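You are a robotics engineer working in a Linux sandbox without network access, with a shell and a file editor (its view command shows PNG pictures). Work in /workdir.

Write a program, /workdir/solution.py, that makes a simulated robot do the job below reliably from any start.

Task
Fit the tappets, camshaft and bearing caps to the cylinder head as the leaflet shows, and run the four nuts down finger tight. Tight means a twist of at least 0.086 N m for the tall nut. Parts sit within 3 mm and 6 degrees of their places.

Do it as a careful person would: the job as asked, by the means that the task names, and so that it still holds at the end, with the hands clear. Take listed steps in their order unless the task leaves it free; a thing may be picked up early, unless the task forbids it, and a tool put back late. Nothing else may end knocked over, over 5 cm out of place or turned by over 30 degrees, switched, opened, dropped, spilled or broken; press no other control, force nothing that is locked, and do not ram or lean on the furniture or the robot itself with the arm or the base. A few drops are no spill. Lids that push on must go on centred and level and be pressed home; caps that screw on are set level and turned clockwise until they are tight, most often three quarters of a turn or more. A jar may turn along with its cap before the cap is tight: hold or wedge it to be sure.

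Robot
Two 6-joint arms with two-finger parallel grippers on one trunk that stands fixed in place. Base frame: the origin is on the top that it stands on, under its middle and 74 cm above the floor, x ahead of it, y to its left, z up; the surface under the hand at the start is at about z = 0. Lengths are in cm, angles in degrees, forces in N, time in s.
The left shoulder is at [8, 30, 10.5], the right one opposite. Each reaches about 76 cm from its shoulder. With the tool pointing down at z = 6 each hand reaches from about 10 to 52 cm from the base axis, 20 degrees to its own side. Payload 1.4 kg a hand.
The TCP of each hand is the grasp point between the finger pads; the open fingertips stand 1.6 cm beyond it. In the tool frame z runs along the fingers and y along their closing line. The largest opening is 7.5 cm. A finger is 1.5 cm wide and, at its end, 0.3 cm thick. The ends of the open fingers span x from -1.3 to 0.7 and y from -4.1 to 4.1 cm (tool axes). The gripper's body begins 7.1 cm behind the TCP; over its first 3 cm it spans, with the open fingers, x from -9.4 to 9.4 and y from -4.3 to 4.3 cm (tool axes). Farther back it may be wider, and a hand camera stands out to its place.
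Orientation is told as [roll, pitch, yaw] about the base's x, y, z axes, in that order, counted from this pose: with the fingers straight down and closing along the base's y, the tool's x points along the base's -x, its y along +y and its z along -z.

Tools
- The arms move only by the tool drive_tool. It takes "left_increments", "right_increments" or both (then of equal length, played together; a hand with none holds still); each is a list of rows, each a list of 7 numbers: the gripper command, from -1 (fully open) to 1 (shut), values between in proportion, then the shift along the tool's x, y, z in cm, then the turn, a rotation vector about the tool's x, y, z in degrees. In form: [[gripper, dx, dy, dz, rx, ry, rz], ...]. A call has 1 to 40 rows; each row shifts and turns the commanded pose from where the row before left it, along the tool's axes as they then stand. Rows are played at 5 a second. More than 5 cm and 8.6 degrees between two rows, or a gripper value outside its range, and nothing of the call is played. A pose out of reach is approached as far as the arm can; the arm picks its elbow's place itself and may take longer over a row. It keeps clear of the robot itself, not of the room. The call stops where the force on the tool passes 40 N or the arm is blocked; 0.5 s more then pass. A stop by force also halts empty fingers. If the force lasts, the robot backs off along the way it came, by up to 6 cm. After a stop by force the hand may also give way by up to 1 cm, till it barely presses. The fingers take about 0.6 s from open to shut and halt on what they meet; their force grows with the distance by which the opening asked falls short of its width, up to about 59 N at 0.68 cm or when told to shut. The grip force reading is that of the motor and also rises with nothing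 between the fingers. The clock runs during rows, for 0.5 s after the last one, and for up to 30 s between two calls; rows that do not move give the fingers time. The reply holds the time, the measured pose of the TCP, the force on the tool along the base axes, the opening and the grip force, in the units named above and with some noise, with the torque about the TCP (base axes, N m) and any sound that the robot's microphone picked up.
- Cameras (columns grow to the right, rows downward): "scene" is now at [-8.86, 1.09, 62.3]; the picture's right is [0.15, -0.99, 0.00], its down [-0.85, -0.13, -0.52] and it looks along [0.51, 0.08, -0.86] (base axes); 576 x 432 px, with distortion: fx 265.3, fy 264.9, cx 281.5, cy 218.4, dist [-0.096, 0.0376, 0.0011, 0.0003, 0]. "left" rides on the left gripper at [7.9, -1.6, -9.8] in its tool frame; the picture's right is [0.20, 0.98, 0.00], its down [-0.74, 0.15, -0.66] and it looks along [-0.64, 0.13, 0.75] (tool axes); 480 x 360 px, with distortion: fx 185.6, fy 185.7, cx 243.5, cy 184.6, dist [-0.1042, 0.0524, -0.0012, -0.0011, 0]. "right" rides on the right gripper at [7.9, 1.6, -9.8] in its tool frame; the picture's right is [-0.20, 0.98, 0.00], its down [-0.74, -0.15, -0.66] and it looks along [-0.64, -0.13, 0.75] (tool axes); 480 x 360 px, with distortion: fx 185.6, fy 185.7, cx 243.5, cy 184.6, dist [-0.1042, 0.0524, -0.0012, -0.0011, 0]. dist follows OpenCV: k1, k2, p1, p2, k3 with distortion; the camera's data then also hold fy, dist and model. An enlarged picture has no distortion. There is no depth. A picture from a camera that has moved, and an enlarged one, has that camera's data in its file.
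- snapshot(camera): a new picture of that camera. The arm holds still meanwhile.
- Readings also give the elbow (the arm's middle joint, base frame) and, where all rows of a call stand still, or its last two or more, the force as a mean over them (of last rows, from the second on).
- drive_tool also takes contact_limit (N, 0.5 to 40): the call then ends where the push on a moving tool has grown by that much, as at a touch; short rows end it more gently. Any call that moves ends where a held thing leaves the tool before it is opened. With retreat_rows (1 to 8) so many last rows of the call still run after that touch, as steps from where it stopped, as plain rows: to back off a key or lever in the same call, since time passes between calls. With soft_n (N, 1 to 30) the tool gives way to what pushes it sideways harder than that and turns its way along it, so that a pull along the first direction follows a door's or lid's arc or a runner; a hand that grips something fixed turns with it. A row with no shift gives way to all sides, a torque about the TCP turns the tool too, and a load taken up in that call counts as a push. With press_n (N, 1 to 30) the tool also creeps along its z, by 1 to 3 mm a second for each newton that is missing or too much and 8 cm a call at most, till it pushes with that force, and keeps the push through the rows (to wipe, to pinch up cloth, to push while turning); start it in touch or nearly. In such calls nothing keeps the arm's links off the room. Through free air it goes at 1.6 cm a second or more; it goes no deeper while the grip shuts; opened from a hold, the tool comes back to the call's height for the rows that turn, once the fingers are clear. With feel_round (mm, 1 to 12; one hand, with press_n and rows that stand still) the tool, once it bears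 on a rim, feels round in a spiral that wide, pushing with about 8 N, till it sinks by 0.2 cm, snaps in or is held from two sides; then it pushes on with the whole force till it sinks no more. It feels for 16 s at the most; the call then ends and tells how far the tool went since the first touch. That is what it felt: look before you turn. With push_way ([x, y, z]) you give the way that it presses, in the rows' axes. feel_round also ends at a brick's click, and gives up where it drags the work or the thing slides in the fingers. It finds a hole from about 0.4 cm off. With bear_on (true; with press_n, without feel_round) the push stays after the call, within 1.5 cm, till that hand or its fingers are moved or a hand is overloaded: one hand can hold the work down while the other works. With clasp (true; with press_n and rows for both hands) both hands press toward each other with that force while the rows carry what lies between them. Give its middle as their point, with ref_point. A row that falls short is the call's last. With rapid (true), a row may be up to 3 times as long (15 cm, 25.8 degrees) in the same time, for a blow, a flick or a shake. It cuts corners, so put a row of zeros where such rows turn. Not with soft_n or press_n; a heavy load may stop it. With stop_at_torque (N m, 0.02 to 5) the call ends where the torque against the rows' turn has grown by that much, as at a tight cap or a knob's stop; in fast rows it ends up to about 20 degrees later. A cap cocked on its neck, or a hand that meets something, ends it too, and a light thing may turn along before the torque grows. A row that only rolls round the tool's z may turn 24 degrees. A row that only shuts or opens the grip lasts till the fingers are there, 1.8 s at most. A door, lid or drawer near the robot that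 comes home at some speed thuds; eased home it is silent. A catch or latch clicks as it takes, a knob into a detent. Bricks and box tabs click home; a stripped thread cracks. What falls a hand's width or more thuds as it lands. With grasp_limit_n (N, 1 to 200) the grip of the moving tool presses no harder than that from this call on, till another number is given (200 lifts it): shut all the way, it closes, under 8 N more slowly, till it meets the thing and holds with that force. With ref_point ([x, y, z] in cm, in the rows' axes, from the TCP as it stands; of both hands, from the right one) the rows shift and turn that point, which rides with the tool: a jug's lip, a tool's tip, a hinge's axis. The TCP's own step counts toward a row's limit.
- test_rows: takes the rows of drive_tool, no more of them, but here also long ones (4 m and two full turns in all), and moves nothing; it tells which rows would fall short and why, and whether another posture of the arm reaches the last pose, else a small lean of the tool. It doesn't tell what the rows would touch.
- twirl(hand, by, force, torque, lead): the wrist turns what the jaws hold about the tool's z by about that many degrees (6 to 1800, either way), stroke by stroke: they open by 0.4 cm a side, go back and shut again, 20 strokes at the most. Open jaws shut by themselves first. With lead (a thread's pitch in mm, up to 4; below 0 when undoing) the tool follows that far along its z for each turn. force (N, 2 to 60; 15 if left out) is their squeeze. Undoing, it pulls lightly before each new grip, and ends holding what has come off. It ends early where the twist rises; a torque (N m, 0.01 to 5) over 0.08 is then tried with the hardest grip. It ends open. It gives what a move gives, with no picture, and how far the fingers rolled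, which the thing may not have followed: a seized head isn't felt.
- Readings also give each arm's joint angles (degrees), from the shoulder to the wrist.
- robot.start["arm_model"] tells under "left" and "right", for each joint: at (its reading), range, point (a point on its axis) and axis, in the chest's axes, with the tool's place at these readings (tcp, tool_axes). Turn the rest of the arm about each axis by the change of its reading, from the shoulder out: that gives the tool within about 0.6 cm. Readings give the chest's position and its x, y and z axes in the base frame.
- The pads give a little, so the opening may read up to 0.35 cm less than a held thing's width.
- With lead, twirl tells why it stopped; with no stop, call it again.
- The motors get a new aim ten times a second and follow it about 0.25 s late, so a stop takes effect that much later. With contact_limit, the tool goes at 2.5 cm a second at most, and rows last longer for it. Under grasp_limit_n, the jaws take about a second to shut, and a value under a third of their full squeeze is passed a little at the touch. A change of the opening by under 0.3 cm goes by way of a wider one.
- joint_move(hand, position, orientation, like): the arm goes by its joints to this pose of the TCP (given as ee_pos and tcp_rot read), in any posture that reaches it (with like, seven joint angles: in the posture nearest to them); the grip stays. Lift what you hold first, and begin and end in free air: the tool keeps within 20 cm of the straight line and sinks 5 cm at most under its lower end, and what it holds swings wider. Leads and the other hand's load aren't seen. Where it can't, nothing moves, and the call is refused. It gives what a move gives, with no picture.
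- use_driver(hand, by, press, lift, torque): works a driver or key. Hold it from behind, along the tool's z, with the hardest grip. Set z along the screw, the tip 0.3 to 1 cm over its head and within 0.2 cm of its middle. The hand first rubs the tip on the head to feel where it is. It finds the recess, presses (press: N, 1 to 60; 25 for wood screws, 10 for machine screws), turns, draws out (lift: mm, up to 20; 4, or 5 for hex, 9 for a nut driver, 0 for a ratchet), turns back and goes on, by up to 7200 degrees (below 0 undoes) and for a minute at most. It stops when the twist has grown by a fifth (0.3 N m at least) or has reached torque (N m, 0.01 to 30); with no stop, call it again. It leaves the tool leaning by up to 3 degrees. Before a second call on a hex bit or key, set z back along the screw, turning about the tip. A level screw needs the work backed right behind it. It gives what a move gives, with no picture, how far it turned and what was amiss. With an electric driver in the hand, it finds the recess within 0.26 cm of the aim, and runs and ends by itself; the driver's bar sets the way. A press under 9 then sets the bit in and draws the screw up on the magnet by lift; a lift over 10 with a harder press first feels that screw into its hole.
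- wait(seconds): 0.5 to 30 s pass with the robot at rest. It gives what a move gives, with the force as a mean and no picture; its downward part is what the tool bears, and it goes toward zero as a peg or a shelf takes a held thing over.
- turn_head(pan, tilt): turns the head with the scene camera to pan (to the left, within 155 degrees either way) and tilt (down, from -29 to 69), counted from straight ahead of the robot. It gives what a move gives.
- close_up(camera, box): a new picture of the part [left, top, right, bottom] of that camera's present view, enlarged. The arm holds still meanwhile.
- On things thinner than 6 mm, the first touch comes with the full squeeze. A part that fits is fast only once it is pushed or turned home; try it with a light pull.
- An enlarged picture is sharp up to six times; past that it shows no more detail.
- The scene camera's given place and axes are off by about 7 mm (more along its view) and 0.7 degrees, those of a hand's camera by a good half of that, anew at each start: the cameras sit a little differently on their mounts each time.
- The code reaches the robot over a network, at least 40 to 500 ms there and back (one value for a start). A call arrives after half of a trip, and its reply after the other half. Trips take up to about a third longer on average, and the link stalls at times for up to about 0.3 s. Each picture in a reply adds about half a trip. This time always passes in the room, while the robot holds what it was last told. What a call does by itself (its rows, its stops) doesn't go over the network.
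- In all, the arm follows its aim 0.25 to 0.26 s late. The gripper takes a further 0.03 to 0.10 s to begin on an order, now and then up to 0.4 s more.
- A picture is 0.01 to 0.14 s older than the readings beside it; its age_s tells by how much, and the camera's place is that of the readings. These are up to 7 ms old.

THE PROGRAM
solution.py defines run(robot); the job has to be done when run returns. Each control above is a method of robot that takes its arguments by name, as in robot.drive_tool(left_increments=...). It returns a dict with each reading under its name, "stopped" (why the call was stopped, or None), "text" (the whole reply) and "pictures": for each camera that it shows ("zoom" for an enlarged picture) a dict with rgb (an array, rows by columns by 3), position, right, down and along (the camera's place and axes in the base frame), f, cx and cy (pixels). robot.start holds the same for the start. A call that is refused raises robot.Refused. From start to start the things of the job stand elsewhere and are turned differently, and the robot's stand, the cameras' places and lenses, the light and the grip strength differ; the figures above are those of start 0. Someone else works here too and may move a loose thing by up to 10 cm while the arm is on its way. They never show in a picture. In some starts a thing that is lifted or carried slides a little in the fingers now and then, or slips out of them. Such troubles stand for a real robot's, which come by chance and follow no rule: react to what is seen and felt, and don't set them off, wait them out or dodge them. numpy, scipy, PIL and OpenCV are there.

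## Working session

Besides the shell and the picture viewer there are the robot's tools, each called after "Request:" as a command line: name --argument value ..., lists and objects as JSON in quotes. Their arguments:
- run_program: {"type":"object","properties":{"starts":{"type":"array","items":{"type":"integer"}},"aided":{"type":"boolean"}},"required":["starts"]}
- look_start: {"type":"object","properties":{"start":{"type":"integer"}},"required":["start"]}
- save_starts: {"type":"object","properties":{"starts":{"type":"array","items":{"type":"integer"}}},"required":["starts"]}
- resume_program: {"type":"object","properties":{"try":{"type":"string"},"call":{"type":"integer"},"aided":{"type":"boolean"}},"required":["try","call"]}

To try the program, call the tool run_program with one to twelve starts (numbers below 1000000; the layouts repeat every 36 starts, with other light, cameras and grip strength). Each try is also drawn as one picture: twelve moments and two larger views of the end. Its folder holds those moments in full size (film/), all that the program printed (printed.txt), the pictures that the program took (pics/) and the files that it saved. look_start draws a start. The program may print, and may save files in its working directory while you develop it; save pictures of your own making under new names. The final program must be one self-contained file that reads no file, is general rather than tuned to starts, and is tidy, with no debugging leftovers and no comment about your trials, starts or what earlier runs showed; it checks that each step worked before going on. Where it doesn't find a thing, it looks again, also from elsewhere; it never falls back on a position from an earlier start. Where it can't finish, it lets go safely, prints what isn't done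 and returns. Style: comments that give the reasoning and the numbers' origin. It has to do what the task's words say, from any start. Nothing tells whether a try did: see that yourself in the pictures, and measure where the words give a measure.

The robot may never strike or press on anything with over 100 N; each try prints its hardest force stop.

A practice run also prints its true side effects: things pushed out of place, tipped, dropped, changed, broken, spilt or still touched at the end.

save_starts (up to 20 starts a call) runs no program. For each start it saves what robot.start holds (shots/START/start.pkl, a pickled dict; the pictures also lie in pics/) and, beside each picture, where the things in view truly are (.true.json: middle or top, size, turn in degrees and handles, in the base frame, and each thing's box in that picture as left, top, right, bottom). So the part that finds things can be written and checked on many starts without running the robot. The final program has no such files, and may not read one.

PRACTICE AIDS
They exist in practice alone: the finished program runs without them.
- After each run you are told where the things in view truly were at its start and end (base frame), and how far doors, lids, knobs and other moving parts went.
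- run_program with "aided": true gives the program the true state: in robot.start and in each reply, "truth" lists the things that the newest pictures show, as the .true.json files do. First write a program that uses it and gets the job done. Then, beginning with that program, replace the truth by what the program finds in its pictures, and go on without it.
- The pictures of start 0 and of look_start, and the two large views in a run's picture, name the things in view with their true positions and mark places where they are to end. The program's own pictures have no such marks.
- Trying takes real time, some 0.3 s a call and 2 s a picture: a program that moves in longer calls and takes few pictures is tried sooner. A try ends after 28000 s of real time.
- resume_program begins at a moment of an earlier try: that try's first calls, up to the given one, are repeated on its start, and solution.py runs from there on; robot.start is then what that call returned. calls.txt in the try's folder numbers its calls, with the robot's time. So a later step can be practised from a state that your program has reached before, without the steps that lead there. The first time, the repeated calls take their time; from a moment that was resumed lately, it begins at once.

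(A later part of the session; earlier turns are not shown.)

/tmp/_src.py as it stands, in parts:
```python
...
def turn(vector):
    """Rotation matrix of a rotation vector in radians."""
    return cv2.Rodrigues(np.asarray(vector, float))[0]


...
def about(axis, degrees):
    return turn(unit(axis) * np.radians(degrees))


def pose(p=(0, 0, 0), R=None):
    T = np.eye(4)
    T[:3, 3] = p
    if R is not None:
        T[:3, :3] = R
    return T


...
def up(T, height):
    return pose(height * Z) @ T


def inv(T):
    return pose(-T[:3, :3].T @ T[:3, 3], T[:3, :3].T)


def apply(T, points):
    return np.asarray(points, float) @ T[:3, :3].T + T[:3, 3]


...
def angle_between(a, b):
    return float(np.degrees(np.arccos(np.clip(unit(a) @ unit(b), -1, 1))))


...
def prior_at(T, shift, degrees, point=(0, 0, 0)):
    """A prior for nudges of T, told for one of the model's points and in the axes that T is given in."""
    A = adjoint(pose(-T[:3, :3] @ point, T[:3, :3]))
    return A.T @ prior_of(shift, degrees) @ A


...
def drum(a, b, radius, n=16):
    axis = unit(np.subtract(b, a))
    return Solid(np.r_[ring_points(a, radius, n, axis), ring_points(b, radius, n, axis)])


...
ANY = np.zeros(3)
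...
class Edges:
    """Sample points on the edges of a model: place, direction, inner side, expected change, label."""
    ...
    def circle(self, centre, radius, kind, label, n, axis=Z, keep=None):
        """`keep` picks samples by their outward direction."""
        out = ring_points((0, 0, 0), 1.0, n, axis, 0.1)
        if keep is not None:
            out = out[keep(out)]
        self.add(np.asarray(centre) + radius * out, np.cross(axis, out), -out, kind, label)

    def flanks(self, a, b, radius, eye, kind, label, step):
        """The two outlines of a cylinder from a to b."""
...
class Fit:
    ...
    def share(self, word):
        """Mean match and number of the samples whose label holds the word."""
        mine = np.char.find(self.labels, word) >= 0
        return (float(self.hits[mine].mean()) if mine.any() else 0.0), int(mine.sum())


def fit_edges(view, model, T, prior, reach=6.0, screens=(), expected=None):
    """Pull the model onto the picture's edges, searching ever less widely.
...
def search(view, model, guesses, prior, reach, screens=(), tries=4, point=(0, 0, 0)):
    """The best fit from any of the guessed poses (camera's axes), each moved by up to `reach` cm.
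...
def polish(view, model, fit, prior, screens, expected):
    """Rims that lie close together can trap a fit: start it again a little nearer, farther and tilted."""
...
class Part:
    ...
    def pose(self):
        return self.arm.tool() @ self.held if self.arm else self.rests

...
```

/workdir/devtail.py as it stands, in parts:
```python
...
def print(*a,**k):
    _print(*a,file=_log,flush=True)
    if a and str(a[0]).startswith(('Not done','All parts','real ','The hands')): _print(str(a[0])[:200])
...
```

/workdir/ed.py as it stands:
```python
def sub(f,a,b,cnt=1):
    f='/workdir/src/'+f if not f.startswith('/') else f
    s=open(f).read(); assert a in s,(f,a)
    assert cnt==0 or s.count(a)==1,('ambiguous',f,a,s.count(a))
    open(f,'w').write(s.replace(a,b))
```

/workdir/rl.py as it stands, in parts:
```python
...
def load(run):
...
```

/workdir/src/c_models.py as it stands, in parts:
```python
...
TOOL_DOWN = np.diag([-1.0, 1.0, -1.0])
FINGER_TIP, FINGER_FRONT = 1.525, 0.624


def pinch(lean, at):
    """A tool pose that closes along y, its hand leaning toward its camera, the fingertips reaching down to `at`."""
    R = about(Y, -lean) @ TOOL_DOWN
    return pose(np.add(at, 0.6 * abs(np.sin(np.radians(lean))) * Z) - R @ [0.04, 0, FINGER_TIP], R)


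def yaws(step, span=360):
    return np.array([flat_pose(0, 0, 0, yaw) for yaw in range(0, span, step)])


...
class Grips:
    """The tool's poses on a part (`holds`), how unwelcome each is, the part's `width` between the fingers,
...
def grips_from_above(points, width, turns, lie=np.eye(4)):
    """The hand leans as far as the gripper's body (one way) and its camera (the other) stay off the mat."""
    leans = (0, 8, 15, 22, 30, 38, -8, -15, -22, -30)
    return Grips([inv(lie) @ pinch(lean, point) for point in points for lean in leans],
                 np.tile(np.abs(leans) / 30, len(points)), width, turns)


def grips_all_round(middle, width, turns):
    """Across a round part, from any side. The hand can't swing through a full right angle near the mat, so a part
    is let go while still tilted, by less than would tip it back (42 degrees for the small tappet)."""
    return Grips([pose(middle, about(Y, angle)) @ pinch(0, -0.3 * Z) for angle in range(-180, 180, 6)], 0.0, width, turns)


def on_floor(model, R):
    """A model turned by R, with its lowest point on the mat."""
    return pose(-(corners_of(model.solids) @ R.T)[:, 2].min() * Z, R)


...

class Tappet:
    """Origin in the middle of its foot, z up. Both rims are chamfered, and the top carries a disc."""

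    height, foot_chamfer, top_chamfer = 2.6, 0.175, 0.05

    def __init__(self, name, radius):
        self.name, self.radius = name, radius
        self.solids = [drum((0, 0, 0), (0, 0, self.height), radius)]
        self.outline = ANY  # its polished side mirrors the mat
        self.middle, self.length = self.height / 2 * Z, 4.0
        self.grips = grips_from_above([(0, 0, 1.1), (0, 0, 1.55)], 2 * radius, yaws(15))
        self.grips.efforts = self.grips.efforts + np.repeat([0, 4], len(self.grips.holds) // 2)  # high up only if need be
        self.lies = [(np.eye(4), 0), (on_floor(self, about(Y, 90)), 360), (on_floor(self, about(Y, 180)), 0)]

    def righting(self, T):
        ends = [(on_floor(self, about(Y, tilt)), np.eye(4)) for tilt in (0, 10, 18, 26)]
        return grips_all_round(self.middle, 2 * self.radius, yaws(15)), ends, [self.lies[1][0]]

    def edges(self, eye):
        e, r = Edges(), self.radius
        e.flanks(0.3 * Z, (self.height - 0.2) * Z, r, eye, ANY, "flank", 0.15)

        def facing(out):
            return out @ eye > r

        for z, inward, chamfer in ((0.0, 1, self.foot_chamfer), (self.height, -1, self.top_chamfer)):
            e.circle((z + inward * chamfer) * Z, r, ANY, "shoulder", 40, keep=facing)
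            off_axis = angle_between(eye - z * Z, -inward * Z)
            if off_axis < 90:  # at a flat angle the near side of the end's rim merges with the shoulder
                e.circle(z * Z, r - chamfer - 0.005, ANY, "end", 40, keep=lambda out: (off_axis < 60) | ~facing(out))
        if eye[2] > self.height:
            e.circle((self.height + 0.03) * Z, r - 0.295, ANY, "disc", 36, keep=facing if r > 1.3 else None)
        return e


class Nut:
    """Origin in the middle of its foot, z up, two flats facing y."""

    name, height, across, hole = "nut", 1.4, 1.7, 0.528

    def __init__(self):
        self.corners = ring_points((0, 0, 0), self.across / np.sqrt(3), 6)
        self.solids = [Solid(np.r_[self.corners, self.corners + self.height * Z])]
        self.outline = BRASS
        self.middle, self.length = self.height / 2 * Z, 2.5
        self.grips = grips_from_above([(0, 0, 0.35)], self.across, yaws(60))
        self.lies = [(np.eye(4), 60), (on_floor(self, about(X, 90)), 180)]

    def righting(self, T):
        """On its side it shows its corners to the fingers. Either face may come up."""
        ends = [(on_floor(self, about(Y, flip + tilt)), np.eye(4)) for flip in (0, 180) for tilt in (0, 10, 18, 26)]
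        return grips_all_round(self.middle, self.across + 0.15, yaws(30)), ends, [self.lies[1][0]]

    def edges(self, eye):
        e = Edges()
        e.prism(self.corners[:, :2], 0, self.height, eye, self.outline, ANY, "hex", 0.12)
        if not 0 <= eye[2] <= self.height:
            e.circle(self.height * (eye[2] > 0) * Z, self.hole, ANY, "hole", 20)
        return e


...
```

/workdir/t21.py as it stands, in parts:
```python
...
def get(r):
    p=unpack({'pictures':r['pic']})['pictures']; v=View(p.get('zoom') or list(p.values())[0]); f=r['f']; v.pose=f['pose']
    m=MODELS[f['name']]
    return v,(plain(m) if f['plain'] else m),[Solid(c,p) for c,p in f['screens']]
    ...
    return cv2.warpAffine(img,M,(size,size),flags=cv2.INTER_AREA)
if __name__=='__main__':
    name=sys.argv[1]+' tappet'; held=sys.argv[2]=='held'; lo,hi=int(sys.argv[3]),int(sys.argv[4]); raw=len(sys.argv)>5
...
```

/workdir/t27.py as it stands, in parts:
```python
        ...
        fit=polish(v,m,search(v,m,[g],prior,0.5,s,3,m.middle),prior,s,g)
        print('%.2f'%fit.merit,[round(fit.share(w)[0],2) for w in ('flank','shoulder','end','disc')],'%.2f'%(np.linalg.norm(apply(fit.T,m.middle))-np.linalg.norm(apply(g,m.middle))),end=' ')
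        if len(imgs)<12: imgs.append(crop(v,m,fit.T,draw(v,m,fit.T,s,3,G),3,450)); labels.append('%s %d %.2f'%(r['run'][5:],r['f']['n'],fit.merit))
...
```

View /workdir/v/a.png

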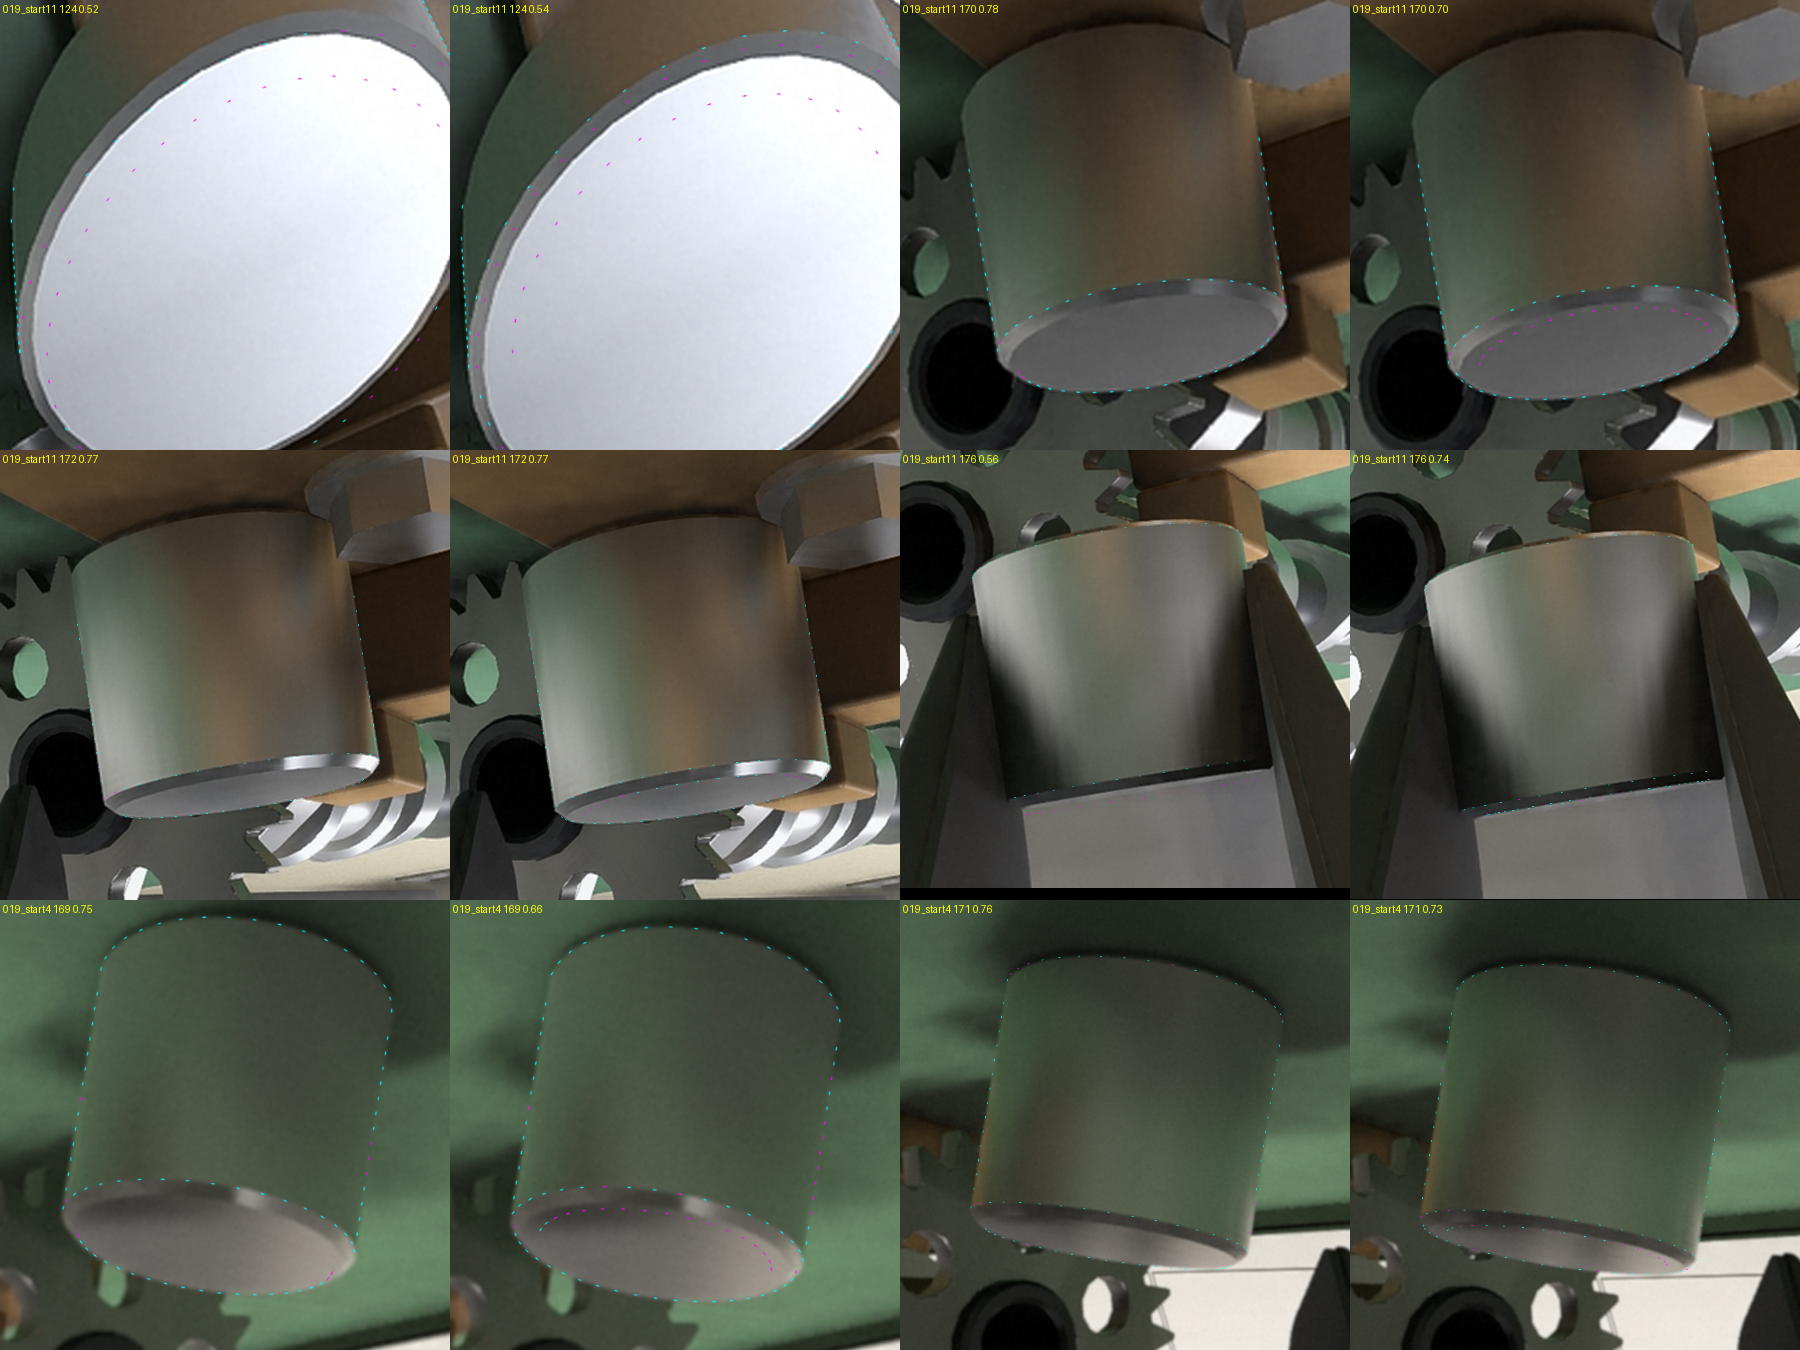

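```bash
cd /workdir && cat > t28.py <<'EOF'
from t21 import *
cv2.setNumThreads(1)
class W(Tappet):
    def edges(self, eye):
        o=self.o; e, r = Edges(), self.radius
        e.flanks(0.3 * Z, (self.height - 0.2) * Z, r, eye, ANY, "flank", 0.15)
        def facing(out): return out @ eye > r
        for z, inward, cz, cr,w in ((o['z0'], 1, o['cz'],o['cr'],'foot'), (self.height, -1, o['tz'],o['tr'],'top')):
            e.circle((z + inward * cz) * Z, r, ANY, w+"shoulder", 40, keep=facing)
            off_axis = angle_between(eye - z * Z, -inward * Z)
            if off_axis < 90:
                e.circle(z * Z, r - cr, ANY, w+"end", 40, keep=lambda out: (off_axis < o.get('lim',80)) | ~facing(out))
        if eye[2] > self.height:
            e.circle((self.height + 0.03) * Z, r - 0.295, ANY, "disc", 36, keep=facing if r > 1.3 else None)
        return e
def downs():
  D=[]
  for r in rows:
    if r['cam']=='scene' or r['f']['score']<0.35: continue
    v,m,s=get(r); T=v.pose@r['f']['T']; c=apply(T,m.middle)
    t=[t for t in r['truth'] or [] if 'tappet' in t['name'] and np.linalg.norm(c-t['centre'])<0.9 and t['tilt']>150]
    if not t or r['f']['n']==183: continue
    B=r['f']['T']
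    if T[2,2]>0: B=B@pose(m.height*Z,about(Y,180))
    D.append((r,v,m,s,B))
  return D
if __name__=='__main__':
  D=downs()
  for o in eval(sys.argv[1]):
    o=dict(dict(z0=0,cz=0.175,cr=0.18,tz=0.05,tr=0.055),**o); out=[]
    for r,v,m0,s,B in D:
        m=W(m0.name,m0.radius); m.o=o; prior=prior_at(B,0.4,3,m.middle)
        fit=polish(v,m,fit_edges(v,m,B,prior,6,s),prior,s,B)
        out.append([fit.score]+[fit.share(w)[0] if fit.share(w)[1] else np.nan for w in ('flank','footshoulder','footend','topshoulder')])
    print(o,np.nanmean(out,0).round(3),flush=True)
EOF
python3 t28.py "[dict(cz=c,cr=c,z0=z) for c in (0.09,0.105,0.12) for z in (0,0.03,0.06)]" > /tmp/o1 & python3 t28.py "[dict(cz=c,cr=c,z0=z) for c in (0.135,0.15,0.175) for z in (0,0.03,0.06)]" > /tmp/o2; wait; cat /tmp/o1 /tmp/o2
```

```text
{'z0': 0, 'cz': 0.09, 'cr': 0.09, 'tz': 0.05, 'tr': 0.055} [0.81 0.85 0.75 0.81 0.74]
{'z0': 0.03, 'cz': 0.09, 'cr': 0.09, 'tz': 0.05, 'tr': 0.055} [0.82 0.79 0.75 0.82 0.79]
{'z0': 0.06, 'cz': 0.09, 'cr': 0.09, 'tz': 0.05, 'tr': 0.055} [0.8  0.82 0.7  0.82 0.76]
{'z0': 0, 'cz': 0.105, 'cr': 0.105, 'tz': 0.05, 'tr': 0.055} [0.85 0.81 0.88 0.86 0.75]
{'z0': 0.03, 'cz': 0.105, 'cr': 0.105, 'tz': 0.05, 'tr': 0.055} [0.87 0.81 0.9  0.89 0.79]
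{'z0': 0.06, 'cz': 0.105, 'cr': 0.105, 'tz': 0.05, 'tr': 0.055} [0.82 0.78 0.75 0.84 0.77]
{'z0': 0, 'cz': 0.12, 'cr': 0.12, 'tz': 0.05, 'tr': 0.055} [0.77 0.76 0.76 0.73 0.76]
{'z0': 0.03, 'cz': 0.12, 'cr': 0.12, 'tz': 0.05, 'tr': 0.055} [0.79 0.79 0.77 0.76 0.82]
{'z0': 0.06, 'cz': 0.12, 'cr': 0.12, 'tz': 0.05, 'tr': 0.055} [0.78 0.81 0.67 0.77 0.8 ]
{'z0': 0, 'cz': 0.135, 'cr': 0.135, 'tz': 0.05, 'tr': 0.055} [0.72 0.81 0.71 0.63 0.75]
{'z0': 0.03, 'cz': 0.135, 'cr': 0.135, 'tz': 0.05, 'tr': 0.055} [0.73 0.8  0.68 0.66 0.82]
{'z0': 0.06, 'cz': 0.135, 'cr': 0.135, 'tz': 0.05, 'tr': 0.055} [0.72 0.78 0.6  0.68 0.81]
{'z0': 0, 'cz': 0.15, 'cr': 0.15, 'tz': 0.05, 'tr': 0.055} [0.71 0.78 0.74 0.59 0.77]
{'z0': 0.03, 'cz': 0.15, 'cr': 0.15, 'tz': 0.05, 'tr': 0.055} [0.71 0.81 0.67 0.6  0.8 ]
{'z0': 0.06, 'cz': 0.15, 'cr': 0.15, 'tz': 0.05, 'tr': 0.055} [0.68 0.79 0.53 0.65 0.75]
{'z0': 0, 'cz': 0.175, 'cr': 0.175, 'tz': 0.05, 'tr': 0.055} [0.67 0.78 0.64 0.55 0.74]
{'z0': 0.03, 'cz': 0.175, 'cr': 0.175, 'tz': 0.05, 'tr': 0.055} [0.65 0.79 0.58 0.56 0.73]
{'z0': 0.06, 'cz': 0.175, 'cr': 0.175, 'tz': 0.05, 'tr': 0.055} [0.65 0.84 0.5  0.55 0.77]
```

```bash
cd /workdir && cat > t29.py <<'EOF'
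from t28 import *
R=pickle.load(open('/tmp/tap2.pkl','rb'))
U=[(r,*get(r),r['best']) for r in R if r['t']['tilt']<30][::2]
D=downs()
for o in eval(sys.argv[1]):
    o=dict(dict(z0=0.03,cz=0.1,cr=0.1,tz=0.05,tr=0.055),**o); print(o)
    for S in (D,U):
      out=[]
      for r,v,m0,s,B in S:
        m=W(m0.name,m0.radius); m.o=o; prior=prior_at(B,0.4,3,m.middle)
        fit=polish(v,m,fit_edges(v,m,B,prior,5,s),prior,s,B)
        out.append([fit.score]+[fit.share(w)[0] if fit.share(w)[1] else np.nan for w in ('flank','footshoulder','footend','topshoulder','topend','disc')])
      print('   ',np.nanmean(out,0).round(3).tolist(),flush=True)
EOF
python3 t29.py "[{},dict(z0=0.05),dict(z0=0.07),dict(cz=.11),dict(cr=.11),dict(cr=.09)]" > /tmp/o1 2>/dev/null & python3 t29.py "[dict(tz=.04,tr=.04),dict(tr=.045),dict(tz=.06),dict(tr=.065),dict(lim=60),dict(lim=90)]" > /tmp/o2 2>/dev/null; wait; cat /tmp/o1 /tmp/o2
```

```text
{'z0': 0.03, 'cz': 0.1, 'cr': 0.1, 'tz': 0.05, 'tr': 0.055}
    [0.87, 0.809, 0.897, 0.902, 0.778, nan, nan]
    [0.828, 0.812, 0.717, nan, 0.886, 0.859, 0.768]
{'z0': 0.05, 'cz': 0.1, 'cr': 0.1, 'tz': 0.05, 'tr': 0.055}
    [0.837, 0.805, 0.803, 0.866, 0.77, nan, nan]
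    [0.834, 0.815, 0.726, 0.993, 0.889, 0.865, 0.768]
{'z0': 0.07, 'cz': 0.1, 'cr': 0.1, 'tz': 0.05, 'tr': 0.055}
    [0.876, 0.881, 0.897, nan, 0.838, nan, nan]
    [0.835, 0.802, 0.728, nan, 0.892, 0.87, 0.766]
{'z0': 0.03, 'cz': 0.11, 'cr': 0.1, 'tz': 0.05, 'tr': 0.055}
    [0.875, 0.813, 0.903, 0.901, 0.793, nan, nan]
    [0.833, 0.82, 0.715, 0.982, 0.887, 0.861, 0.769]
{'z0': 0.03, 'cz': 0.1, 'cr': 0.11, 'tz': 0.05, 'tr': 0.055}
    [0.862, 0.819, 0.891, 0.88, 0.786, nan, nan]
    [0.829, 0.813, 0.717, nan, 0.886, 0.859, 0.768]
{'z0': 0.03, 'cz': 0.1, 'cr': 0.09, 'tz': 0.05, 'tr': 0.055}
    [0.854, 0.804, 0.856, 0.884, 0.782, nan, nan]
    [0.829, 0.813, 0.717, nan, 0.886, 0.859, 0.768]
{'z0': 0.03, 'cz': 0.1, 'cr': 0.1, 'tz': 0.04, 'tr': 0.04}
    [0.869, 0.803, 0.898, 0.902, 0.751, nan, nan]
    [0.789, 0.81, 0.704, nan, 0.71, 0.805, 0.8]
{'z0': 0.03, 'cz': 0.1, 'cr': 0.1, 'tz': 0.05, 'tr': 0.045}
    [0.87, 0.809, 0.897, 0.902, 0.778, nan, nan]
    [0.822, 0.807, 0.713, nan, 0.861, 0.843, 0.784]
{'z0': 0.03, 'cz': 0.1, 'cr': 0.1, 'tz': 0.06, 'tr': 0.055}
    [0.881, 0.806, 0.904, 0.909, 0.817, nan, nan]
    [0.829, 0.814, 0.716, nan, 0.888, 0.841, 0.796]
{'z0': 0.03, 'cz': 0.1, 'cr': 0.1, 'tz': 0.05, 'tr': 0.065}
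    [0.87, 0.809, 0.897, 0.902, 0.778, nan, nan]
    [0.808, 0.809, 0.721, nan, 0.842, 0.802, 0.797]
{'z0': 0.03, 'cz': 0.1, 'cr': 0.1, 'tz': 0.05, 'tr': 0.055, 'lim': 60}
    [0.873, 0.805, 0.9, 0.914, 0.781, nan, nan]
    [0.83, 0.811, 0.717, nan, 0.879, 0.87, 0.775]
{'z0': 0.03, 'cz': 0.1, 'cr': 0.1, 'tz': 0.05, 'tr': 0.055, 'lim': 90}
    [0.87, 0.784, 0.898, 0.905, 0.777, nan, nan]
    [0.828, 0.813, 0.717, nan, 0.886, 0.859, 0.768]
```

```bash
cd /workdir && python3 - <<'EOF'
import re
s=open('src/c_models.py').read()
a=s.index('class Tappet:'); b=s.index('class Nut:')
new='''class Tappet:
    """Origin in the middle of its foot, z up. The foot has the wider chamfer, and the top carries a thin disc."""

    height, top, foot_chamfer, top_chamfer = 2.6, 2.57, 0.1, 0.055

    def __init__(self, name, radius):
        self.name, self.radius = name, radius
        self.solids = [drum((0, 0, 0), (0, 0, self.height), radius)]
        self.outline = ANY  # its polished side mirrors the mat
        self.middle, self.length = self.height / 2 * Z, 4.0
        self.grips = grips_from_above([(0, 0, 1.1), (0, 0, 1.55)], 2 * radius, yaws(15))
        # High up only if need be; and its tilt shows poorly where the camera looks along its axis.
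        self.grips.efforts = self.grips.efforts + np.repeat([0, 4], len(LEANS)) + np.tile(LEANS < -10, 2)
        self.flip = pose(self.height * Z, about(Y, 180))
        self.lies = [(np.eye(4), 0), (on_floor(self, about(Y, 90)), 360), (self.flip, 0)]

    def righting(self, T):
        ends = [(on_floor(self, about(Y, tilt)), np.eye(4)) for tilt in (0, 10, 18, 26)]
        return grips_all_round(self.middle, 0.75, 2 * self.radius, yaws(15)), ends, [self.lies[1][0]]

    def edges(self, eye):
        e, r = Edges(), self.radius
        e.flanks(0.25 * Z, (self.top - 0.2) * Z, r, eye, ANY, "flank", 0.15)

        def facing(out):
            return out @ eye > r

        for z, inward, chamfer in ((0.0, 1, self.foot_chamfer), (self.top, -1, self.top_chamfer)):
            e.circle((z + inward * chamfer) * Z, r, ANY, "shoulder", 40, keep=facing)
            if (z - eye[2]) * inward > 0:
                e.circle(z * Z, r - chamfer, ANY, "end", 40)
        if eye[2] > self.top:  # the large one's disc is as bright as its top, so only the step on the near side shows
            e.circle(self.height * Z, r - 0.295, ANY, "disc", 36, keep=facing if r > 1.3 else None)
        return e


'''
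s=s[:a]+new+s[b:]
open('src/c_models.py','w').write(s)
from ed import sub
sub('c_models.py','''    """The hand leans as far as the gripper's body (one way) and its camera (the other) stay off the mat."""
    leans = (0, 8, 15, 22, 30, 38, -8, -15, -22, -30)
    return Grips([inv(lie) @ pinch(lean, point) for point in points for lean in leans],
                 np.tile(np.abs(leans) / 30, len(points)), width, turns)
''','''    return Grips([inv(lie) @ pinch(lean, point) for point in points for lean in LEANS],
                 np.tile(np.abs(LEANS) / 30, len(points)), width, turns)
''')
sub('c_models.py','''FINGER_TIP, FINGER_FRONT = 1.525, 0.624
''','''FINGER_TIP, FINGER_FRONT = 1.525, 0.624
# The hand may lean as far as the gripper's body (one way) and its camera (the other) stay off the mat.
LEANS = np.array([0, 8, 15, 22, 30, 38, -8, -15, -22, -30])
''')
sub('c_models.py','''def grips_all_round(middle, width, turns):
    """Across a round part, from any side. The hand can't swing through a full right angle near the mat, so a part
    is let go while still tilted, by less than would tip it back (42 degrees for the small tappet)."""
    return Grips([pose(middle, about(Y, angle)) @ pinch(0, -0.3 * Z) for angle in range(-180, 180, 6)], 0.0, width, turns)
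''','''def grips_all_round(middle, depth, width, turns):
    """Across a round part, from any side, the fingertips going `depth` past its middle.

    The hand can't swing through a full right angle near the mat, so a part is let go while still tilted,
    by less than would tip it back (42 degrees for the small tappet).
    """
    holds = [pose(middle, about(Y, angle)) @ pinch(0, -depth * Z) for angle in range(-180, 180, 6)]
    return Grips(holds, 0.0, width, turns)
''')
sub('c_models.py','grips_all_round(self.middle, self.across + 0.15, yaws(30))','grips_all_round(self.middle, 0.45, self.across + 0.15, yaws(30))')
EOF
cat > t30.py <<'EOF'
from t28 import *
R=pickle.load(open('/tmp/tap2.pkl','rb')); rng=np.random.default_rng(1)
U=[(r,*get(r),r['best']) for r in R if r['t']['tilt']<30]
S={'up':U,'down':downs(),'side':[(r,*get(r),r['best']) for r in R if 30<=r['t']['tilt']<150]}
for k in sys.argv[1:]:
  out=[]
  for r,v,m,s,B in S[k]:
    c=apply(B,m.middle); sc=[]
    g0=pose(c+rng.normal(0,0.13,3),turn(rng.normal(0,np.radians(1),3)))@pose(-c)@B
    for F in (np.eye(4),m.flip):
        g=g0@F; prior=prior_at(g,0.4,3,m.middle)
        fit=polish(v,m,search(v,m,[g],prior,0.5,s,3,m.middle),prior,s,g); sc.append(fit.merit)
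    ang=angle_between(inv(B)[:3,3]-m.middle,Z)
    out.append((ang,'large' in m.name,*sc))
    if sc[0]-sc[1]<0.03 or k=='side': print(k,r['run'],r['f']['n'],m.name,r['f']['note'],'ang %.0f'%ang,np.array(sc))
  out=np.array(out)
  for L in (1,0):
   for lo,hi in ((0,30),(30,60),(60,120),(120,180)):
    o=out[(out[:,0]>=lo)&(out[:,0]<hi)&(out[:,1]==L)]
    if len(o): print(k,L,'   %3d n %3d'%(lo,len(o)),np.percentile(o[:,2],[0,10,50]),'margin',np.percentile(o[:,2]-o[:,3],[0,10,25,50,90]))
EOF
python3 t30.py up > /tmp/o1 & python3 t30.py down side > /tmp/o2; wait; cat /tmp/o1 /tmp/o2
```

```text
up runs/019_start4 315 large tappet held ang 7 [0.7  0.76]
up runs/019_start8 333 small tappet held ang 52 [0.65 0.7 ]
up 1      0 n  25 [0.66 0.68 0.75] margin [-0.06  0.1   0.14  0.15  0.19]
up 1     30 n  46 [0.59 0.63 0.73] margin [0.03 0.09 0.1  0.12 0.16]
up 1     60 n   7 [0.65 0.69 0.75] margin [0.05 0.07 0.09 0.14 0.16]
up 0      0 n  13 [0.85 0.85 0.88] margin [0.08 0.12 0.15 0.22 0.27]
up 0     30 n  31 [0.65 0.67 0.8 ] margin [-0.06  0.13  0.16  0.18  0.23]
up 0     60 n  16 [0.75 0.75 0.79] margin [0.06 0.09 0.12 0.16 0.22]
down runs/019_start5 224 large tappet held ang 91 [0.67 0.65]
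down 1     60 n   9 [0.67 0.72 0.77] margin [0.02 0.07 0.1  0.13 0.22]
down 1    120 n  19 [0.65 0.69 0.77] margin [0.15 0.18 0.2  0.21 0.27]
side runs/019_start1 143 large tappet rank 1 merit 0.67 covered 1.00 ang 66 [0.77 0.64]
side runs/019_start11 178 large tappet held ang 95 [0.74 0.62]
side runs/019_start11 185 large tappet  ang 94 [0.59 0.6 ]
side runs/019_start11 190 large tappet  ang 26 [0.81 0.66]
side runs/019_start11 192 large tappet  ang 17 [0.8  0.61]
side runs/019_start11 196 large tappet held ang 12 [0.8  0.59]
side runs/019_start11 546 small tappet confirm ang 75 [0.82 0.72]
side runs/019_start11 551 small tappet  ang 9 [0.82 0.63]
side runs/019_start11 553 small tappet  ang 5 [0.85 0.68]
side runs/019_start11 557 small tappet held ang 7 [0.86 0.53]
side runs/019_start4 138 large tappet  ang 142 [0.77 0.59]
side runs/019_start4 140 large tappet  ang 150 [0.79 0.57]
side runs/019_start4 177 large tappet held ang 96 [0.76 0.61]
side runs/019_start4 184 large tappet  ang 99 [0.75 0.61]
side runs/019_start4 190 large tappet  ang 27 [0.75 0.6 ]
side runs/019_start4 192 large tappet  ang 19 [0.72 0.56]
side runs/019_start4 196 large tappet held ang 14 [0.68 0.49]
side runs/019_start4 221 large tappet  ang 39 [0.66 0.55]
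side runs/019_start4 223 large tappet  ang 32 [0.63 0.48]
side runs/019_start4 227 large tappet held ang 26 [0.72 0.59]
side runs/019_start4 301 large tappet confirm ang 87 [0.76 0.62]
side runs/019_start4 306 large tappet  ang 17 [0.71 0.61]
side runs/019_start4 308 large tappet  ang 16 [0.62 0.43]
side runs/019_start4 312 large tappet held ang 10 [0.73 0.59]
side runs/019_start4 313 large tappet held ang 10 [0.69 0.67]
side runs/019_start4 383 small tappet  ang 94 [0.77 0.68]
side runs/019_start4 385 small tappet  ang 95 [0.78 0.68]
side runs/019_start4 389 small tappet held ang 96 [0.79 0.56]
side runs/019_start4 396 small tappet held ang 96 [0.8  0.57]
side runs/019_start4 402 small tappet  ang 89 [0.66 0.67]
side runs/019_start4 407 small tappet  ang 100 [0.77 0.67]
side runs/019_start4 409 small tappet  ang 102 [0.76 0.61]
side runs/019_start4 413 small tappet held ang 100 [0.78 0.6 ]
side runs/019_start5 203 large tappet held ang 95 [0.74 0.77]
side runs/019_start5 211 large tappet  ang 99 [0.66 0.73]
side runs/019_start5 216 large tappet  ang 90 [0.63 0.63]
side runs/019_start5 218 large tappet  ang 92 [0.54 0.55]
side runs/019_start5 222 large tappet held ang 91 [0.63 0.65]
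side runs/019_start5 289 small tappet  ang 112 [0.78 0.58]
side runs/019_start5 291 small tappet  ang 118 [0.74 0.54]
side runs/019_start5 295 small tappet held ang 118 [0.72 0.43]
side runs/019_start5 297 small tappet held ang 118 [0.7  0.47]
side runs/019_start5 303 small tappet  ang 114 [0.77 0.6 ]
side runs/019_start5 308 small tappet  ang 103 [0.79 0.66]
side runs/019_start5 310 small tappet  ang 102 [0.75 0.62]
side runs/019_start5 314 small tappet held ang 103 [0.76 0.49]
side runs/019_start6 132 large tappet held ang 95 [0.68 0.68]
side runs/019_start6 140 large tappet  ang 98 [0.72 0.76]
side runs/019_start6 146 large tappet  ang 100 [0.69 0.74]
side runs/019_start6 148 large tappet  ang 101 [0.62 0.72]
side runs/019_start6 152 large tappet held ang 103 [0.58 0.68]
side runs/019_start6 153 large tappet held ang 103 [0.55 0.69]
side runs/019_start6 158 large tappet held ang 102 [0.57 0.71]
side runs/019_start6 159 large tappet held ang 100 [0.45 0.57]
side runs/019_start6 163 large tappet held ang 102 [0.58 0.72]
side runs/019_start6 169 large tappet  ang 94 [0.74 0.75]
side runs/019_start6 175 large tappet  ang 106 [0.7  0.76]
side runs/019_start6 177 large tappet  ang 109 [0.68 0.76]
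side runs/019_start6 181 large tappet held ang 108 [0.52 0.72]
side runs/019_start9 139 small tappet confirm ang 83 [0.75 0.7 ]
side runs/019_start9 144 small tappet  ang 14 [0.74 0.7 ]
side runs/019_start9 146 small tappet  ang 11 [0.84 0.68]
side runs/019_start9 150 small tappet held ang 6 [0.8 0.6]
side 1      0 n  11 [0.62 0.68 0.72] margin [0.02 0.1  0.14 0.15 0.19]
side 1     30 n   2 [0.63 0.63 0.64] margin [0.1  0.11 0.11 0.13 0.14]
side 1     60 n  24 [0.45 0.55 0.67] margin [-0.2  -0.14 -0.1  -0.03  0.13]
side 1    120 n   2 [0.77 0.77 0.78] margin [0.18 0.18 0.19 0.2  0.22]
side 0      0 n   6 [0.74 0.77 0.83] margin [0.04 0.1  0.16 0.18 0.26]
side 0     60 n  18 [0.66 0.72 0.77] margin [-0.01  0.07  0.1   0.16  0.24]
```

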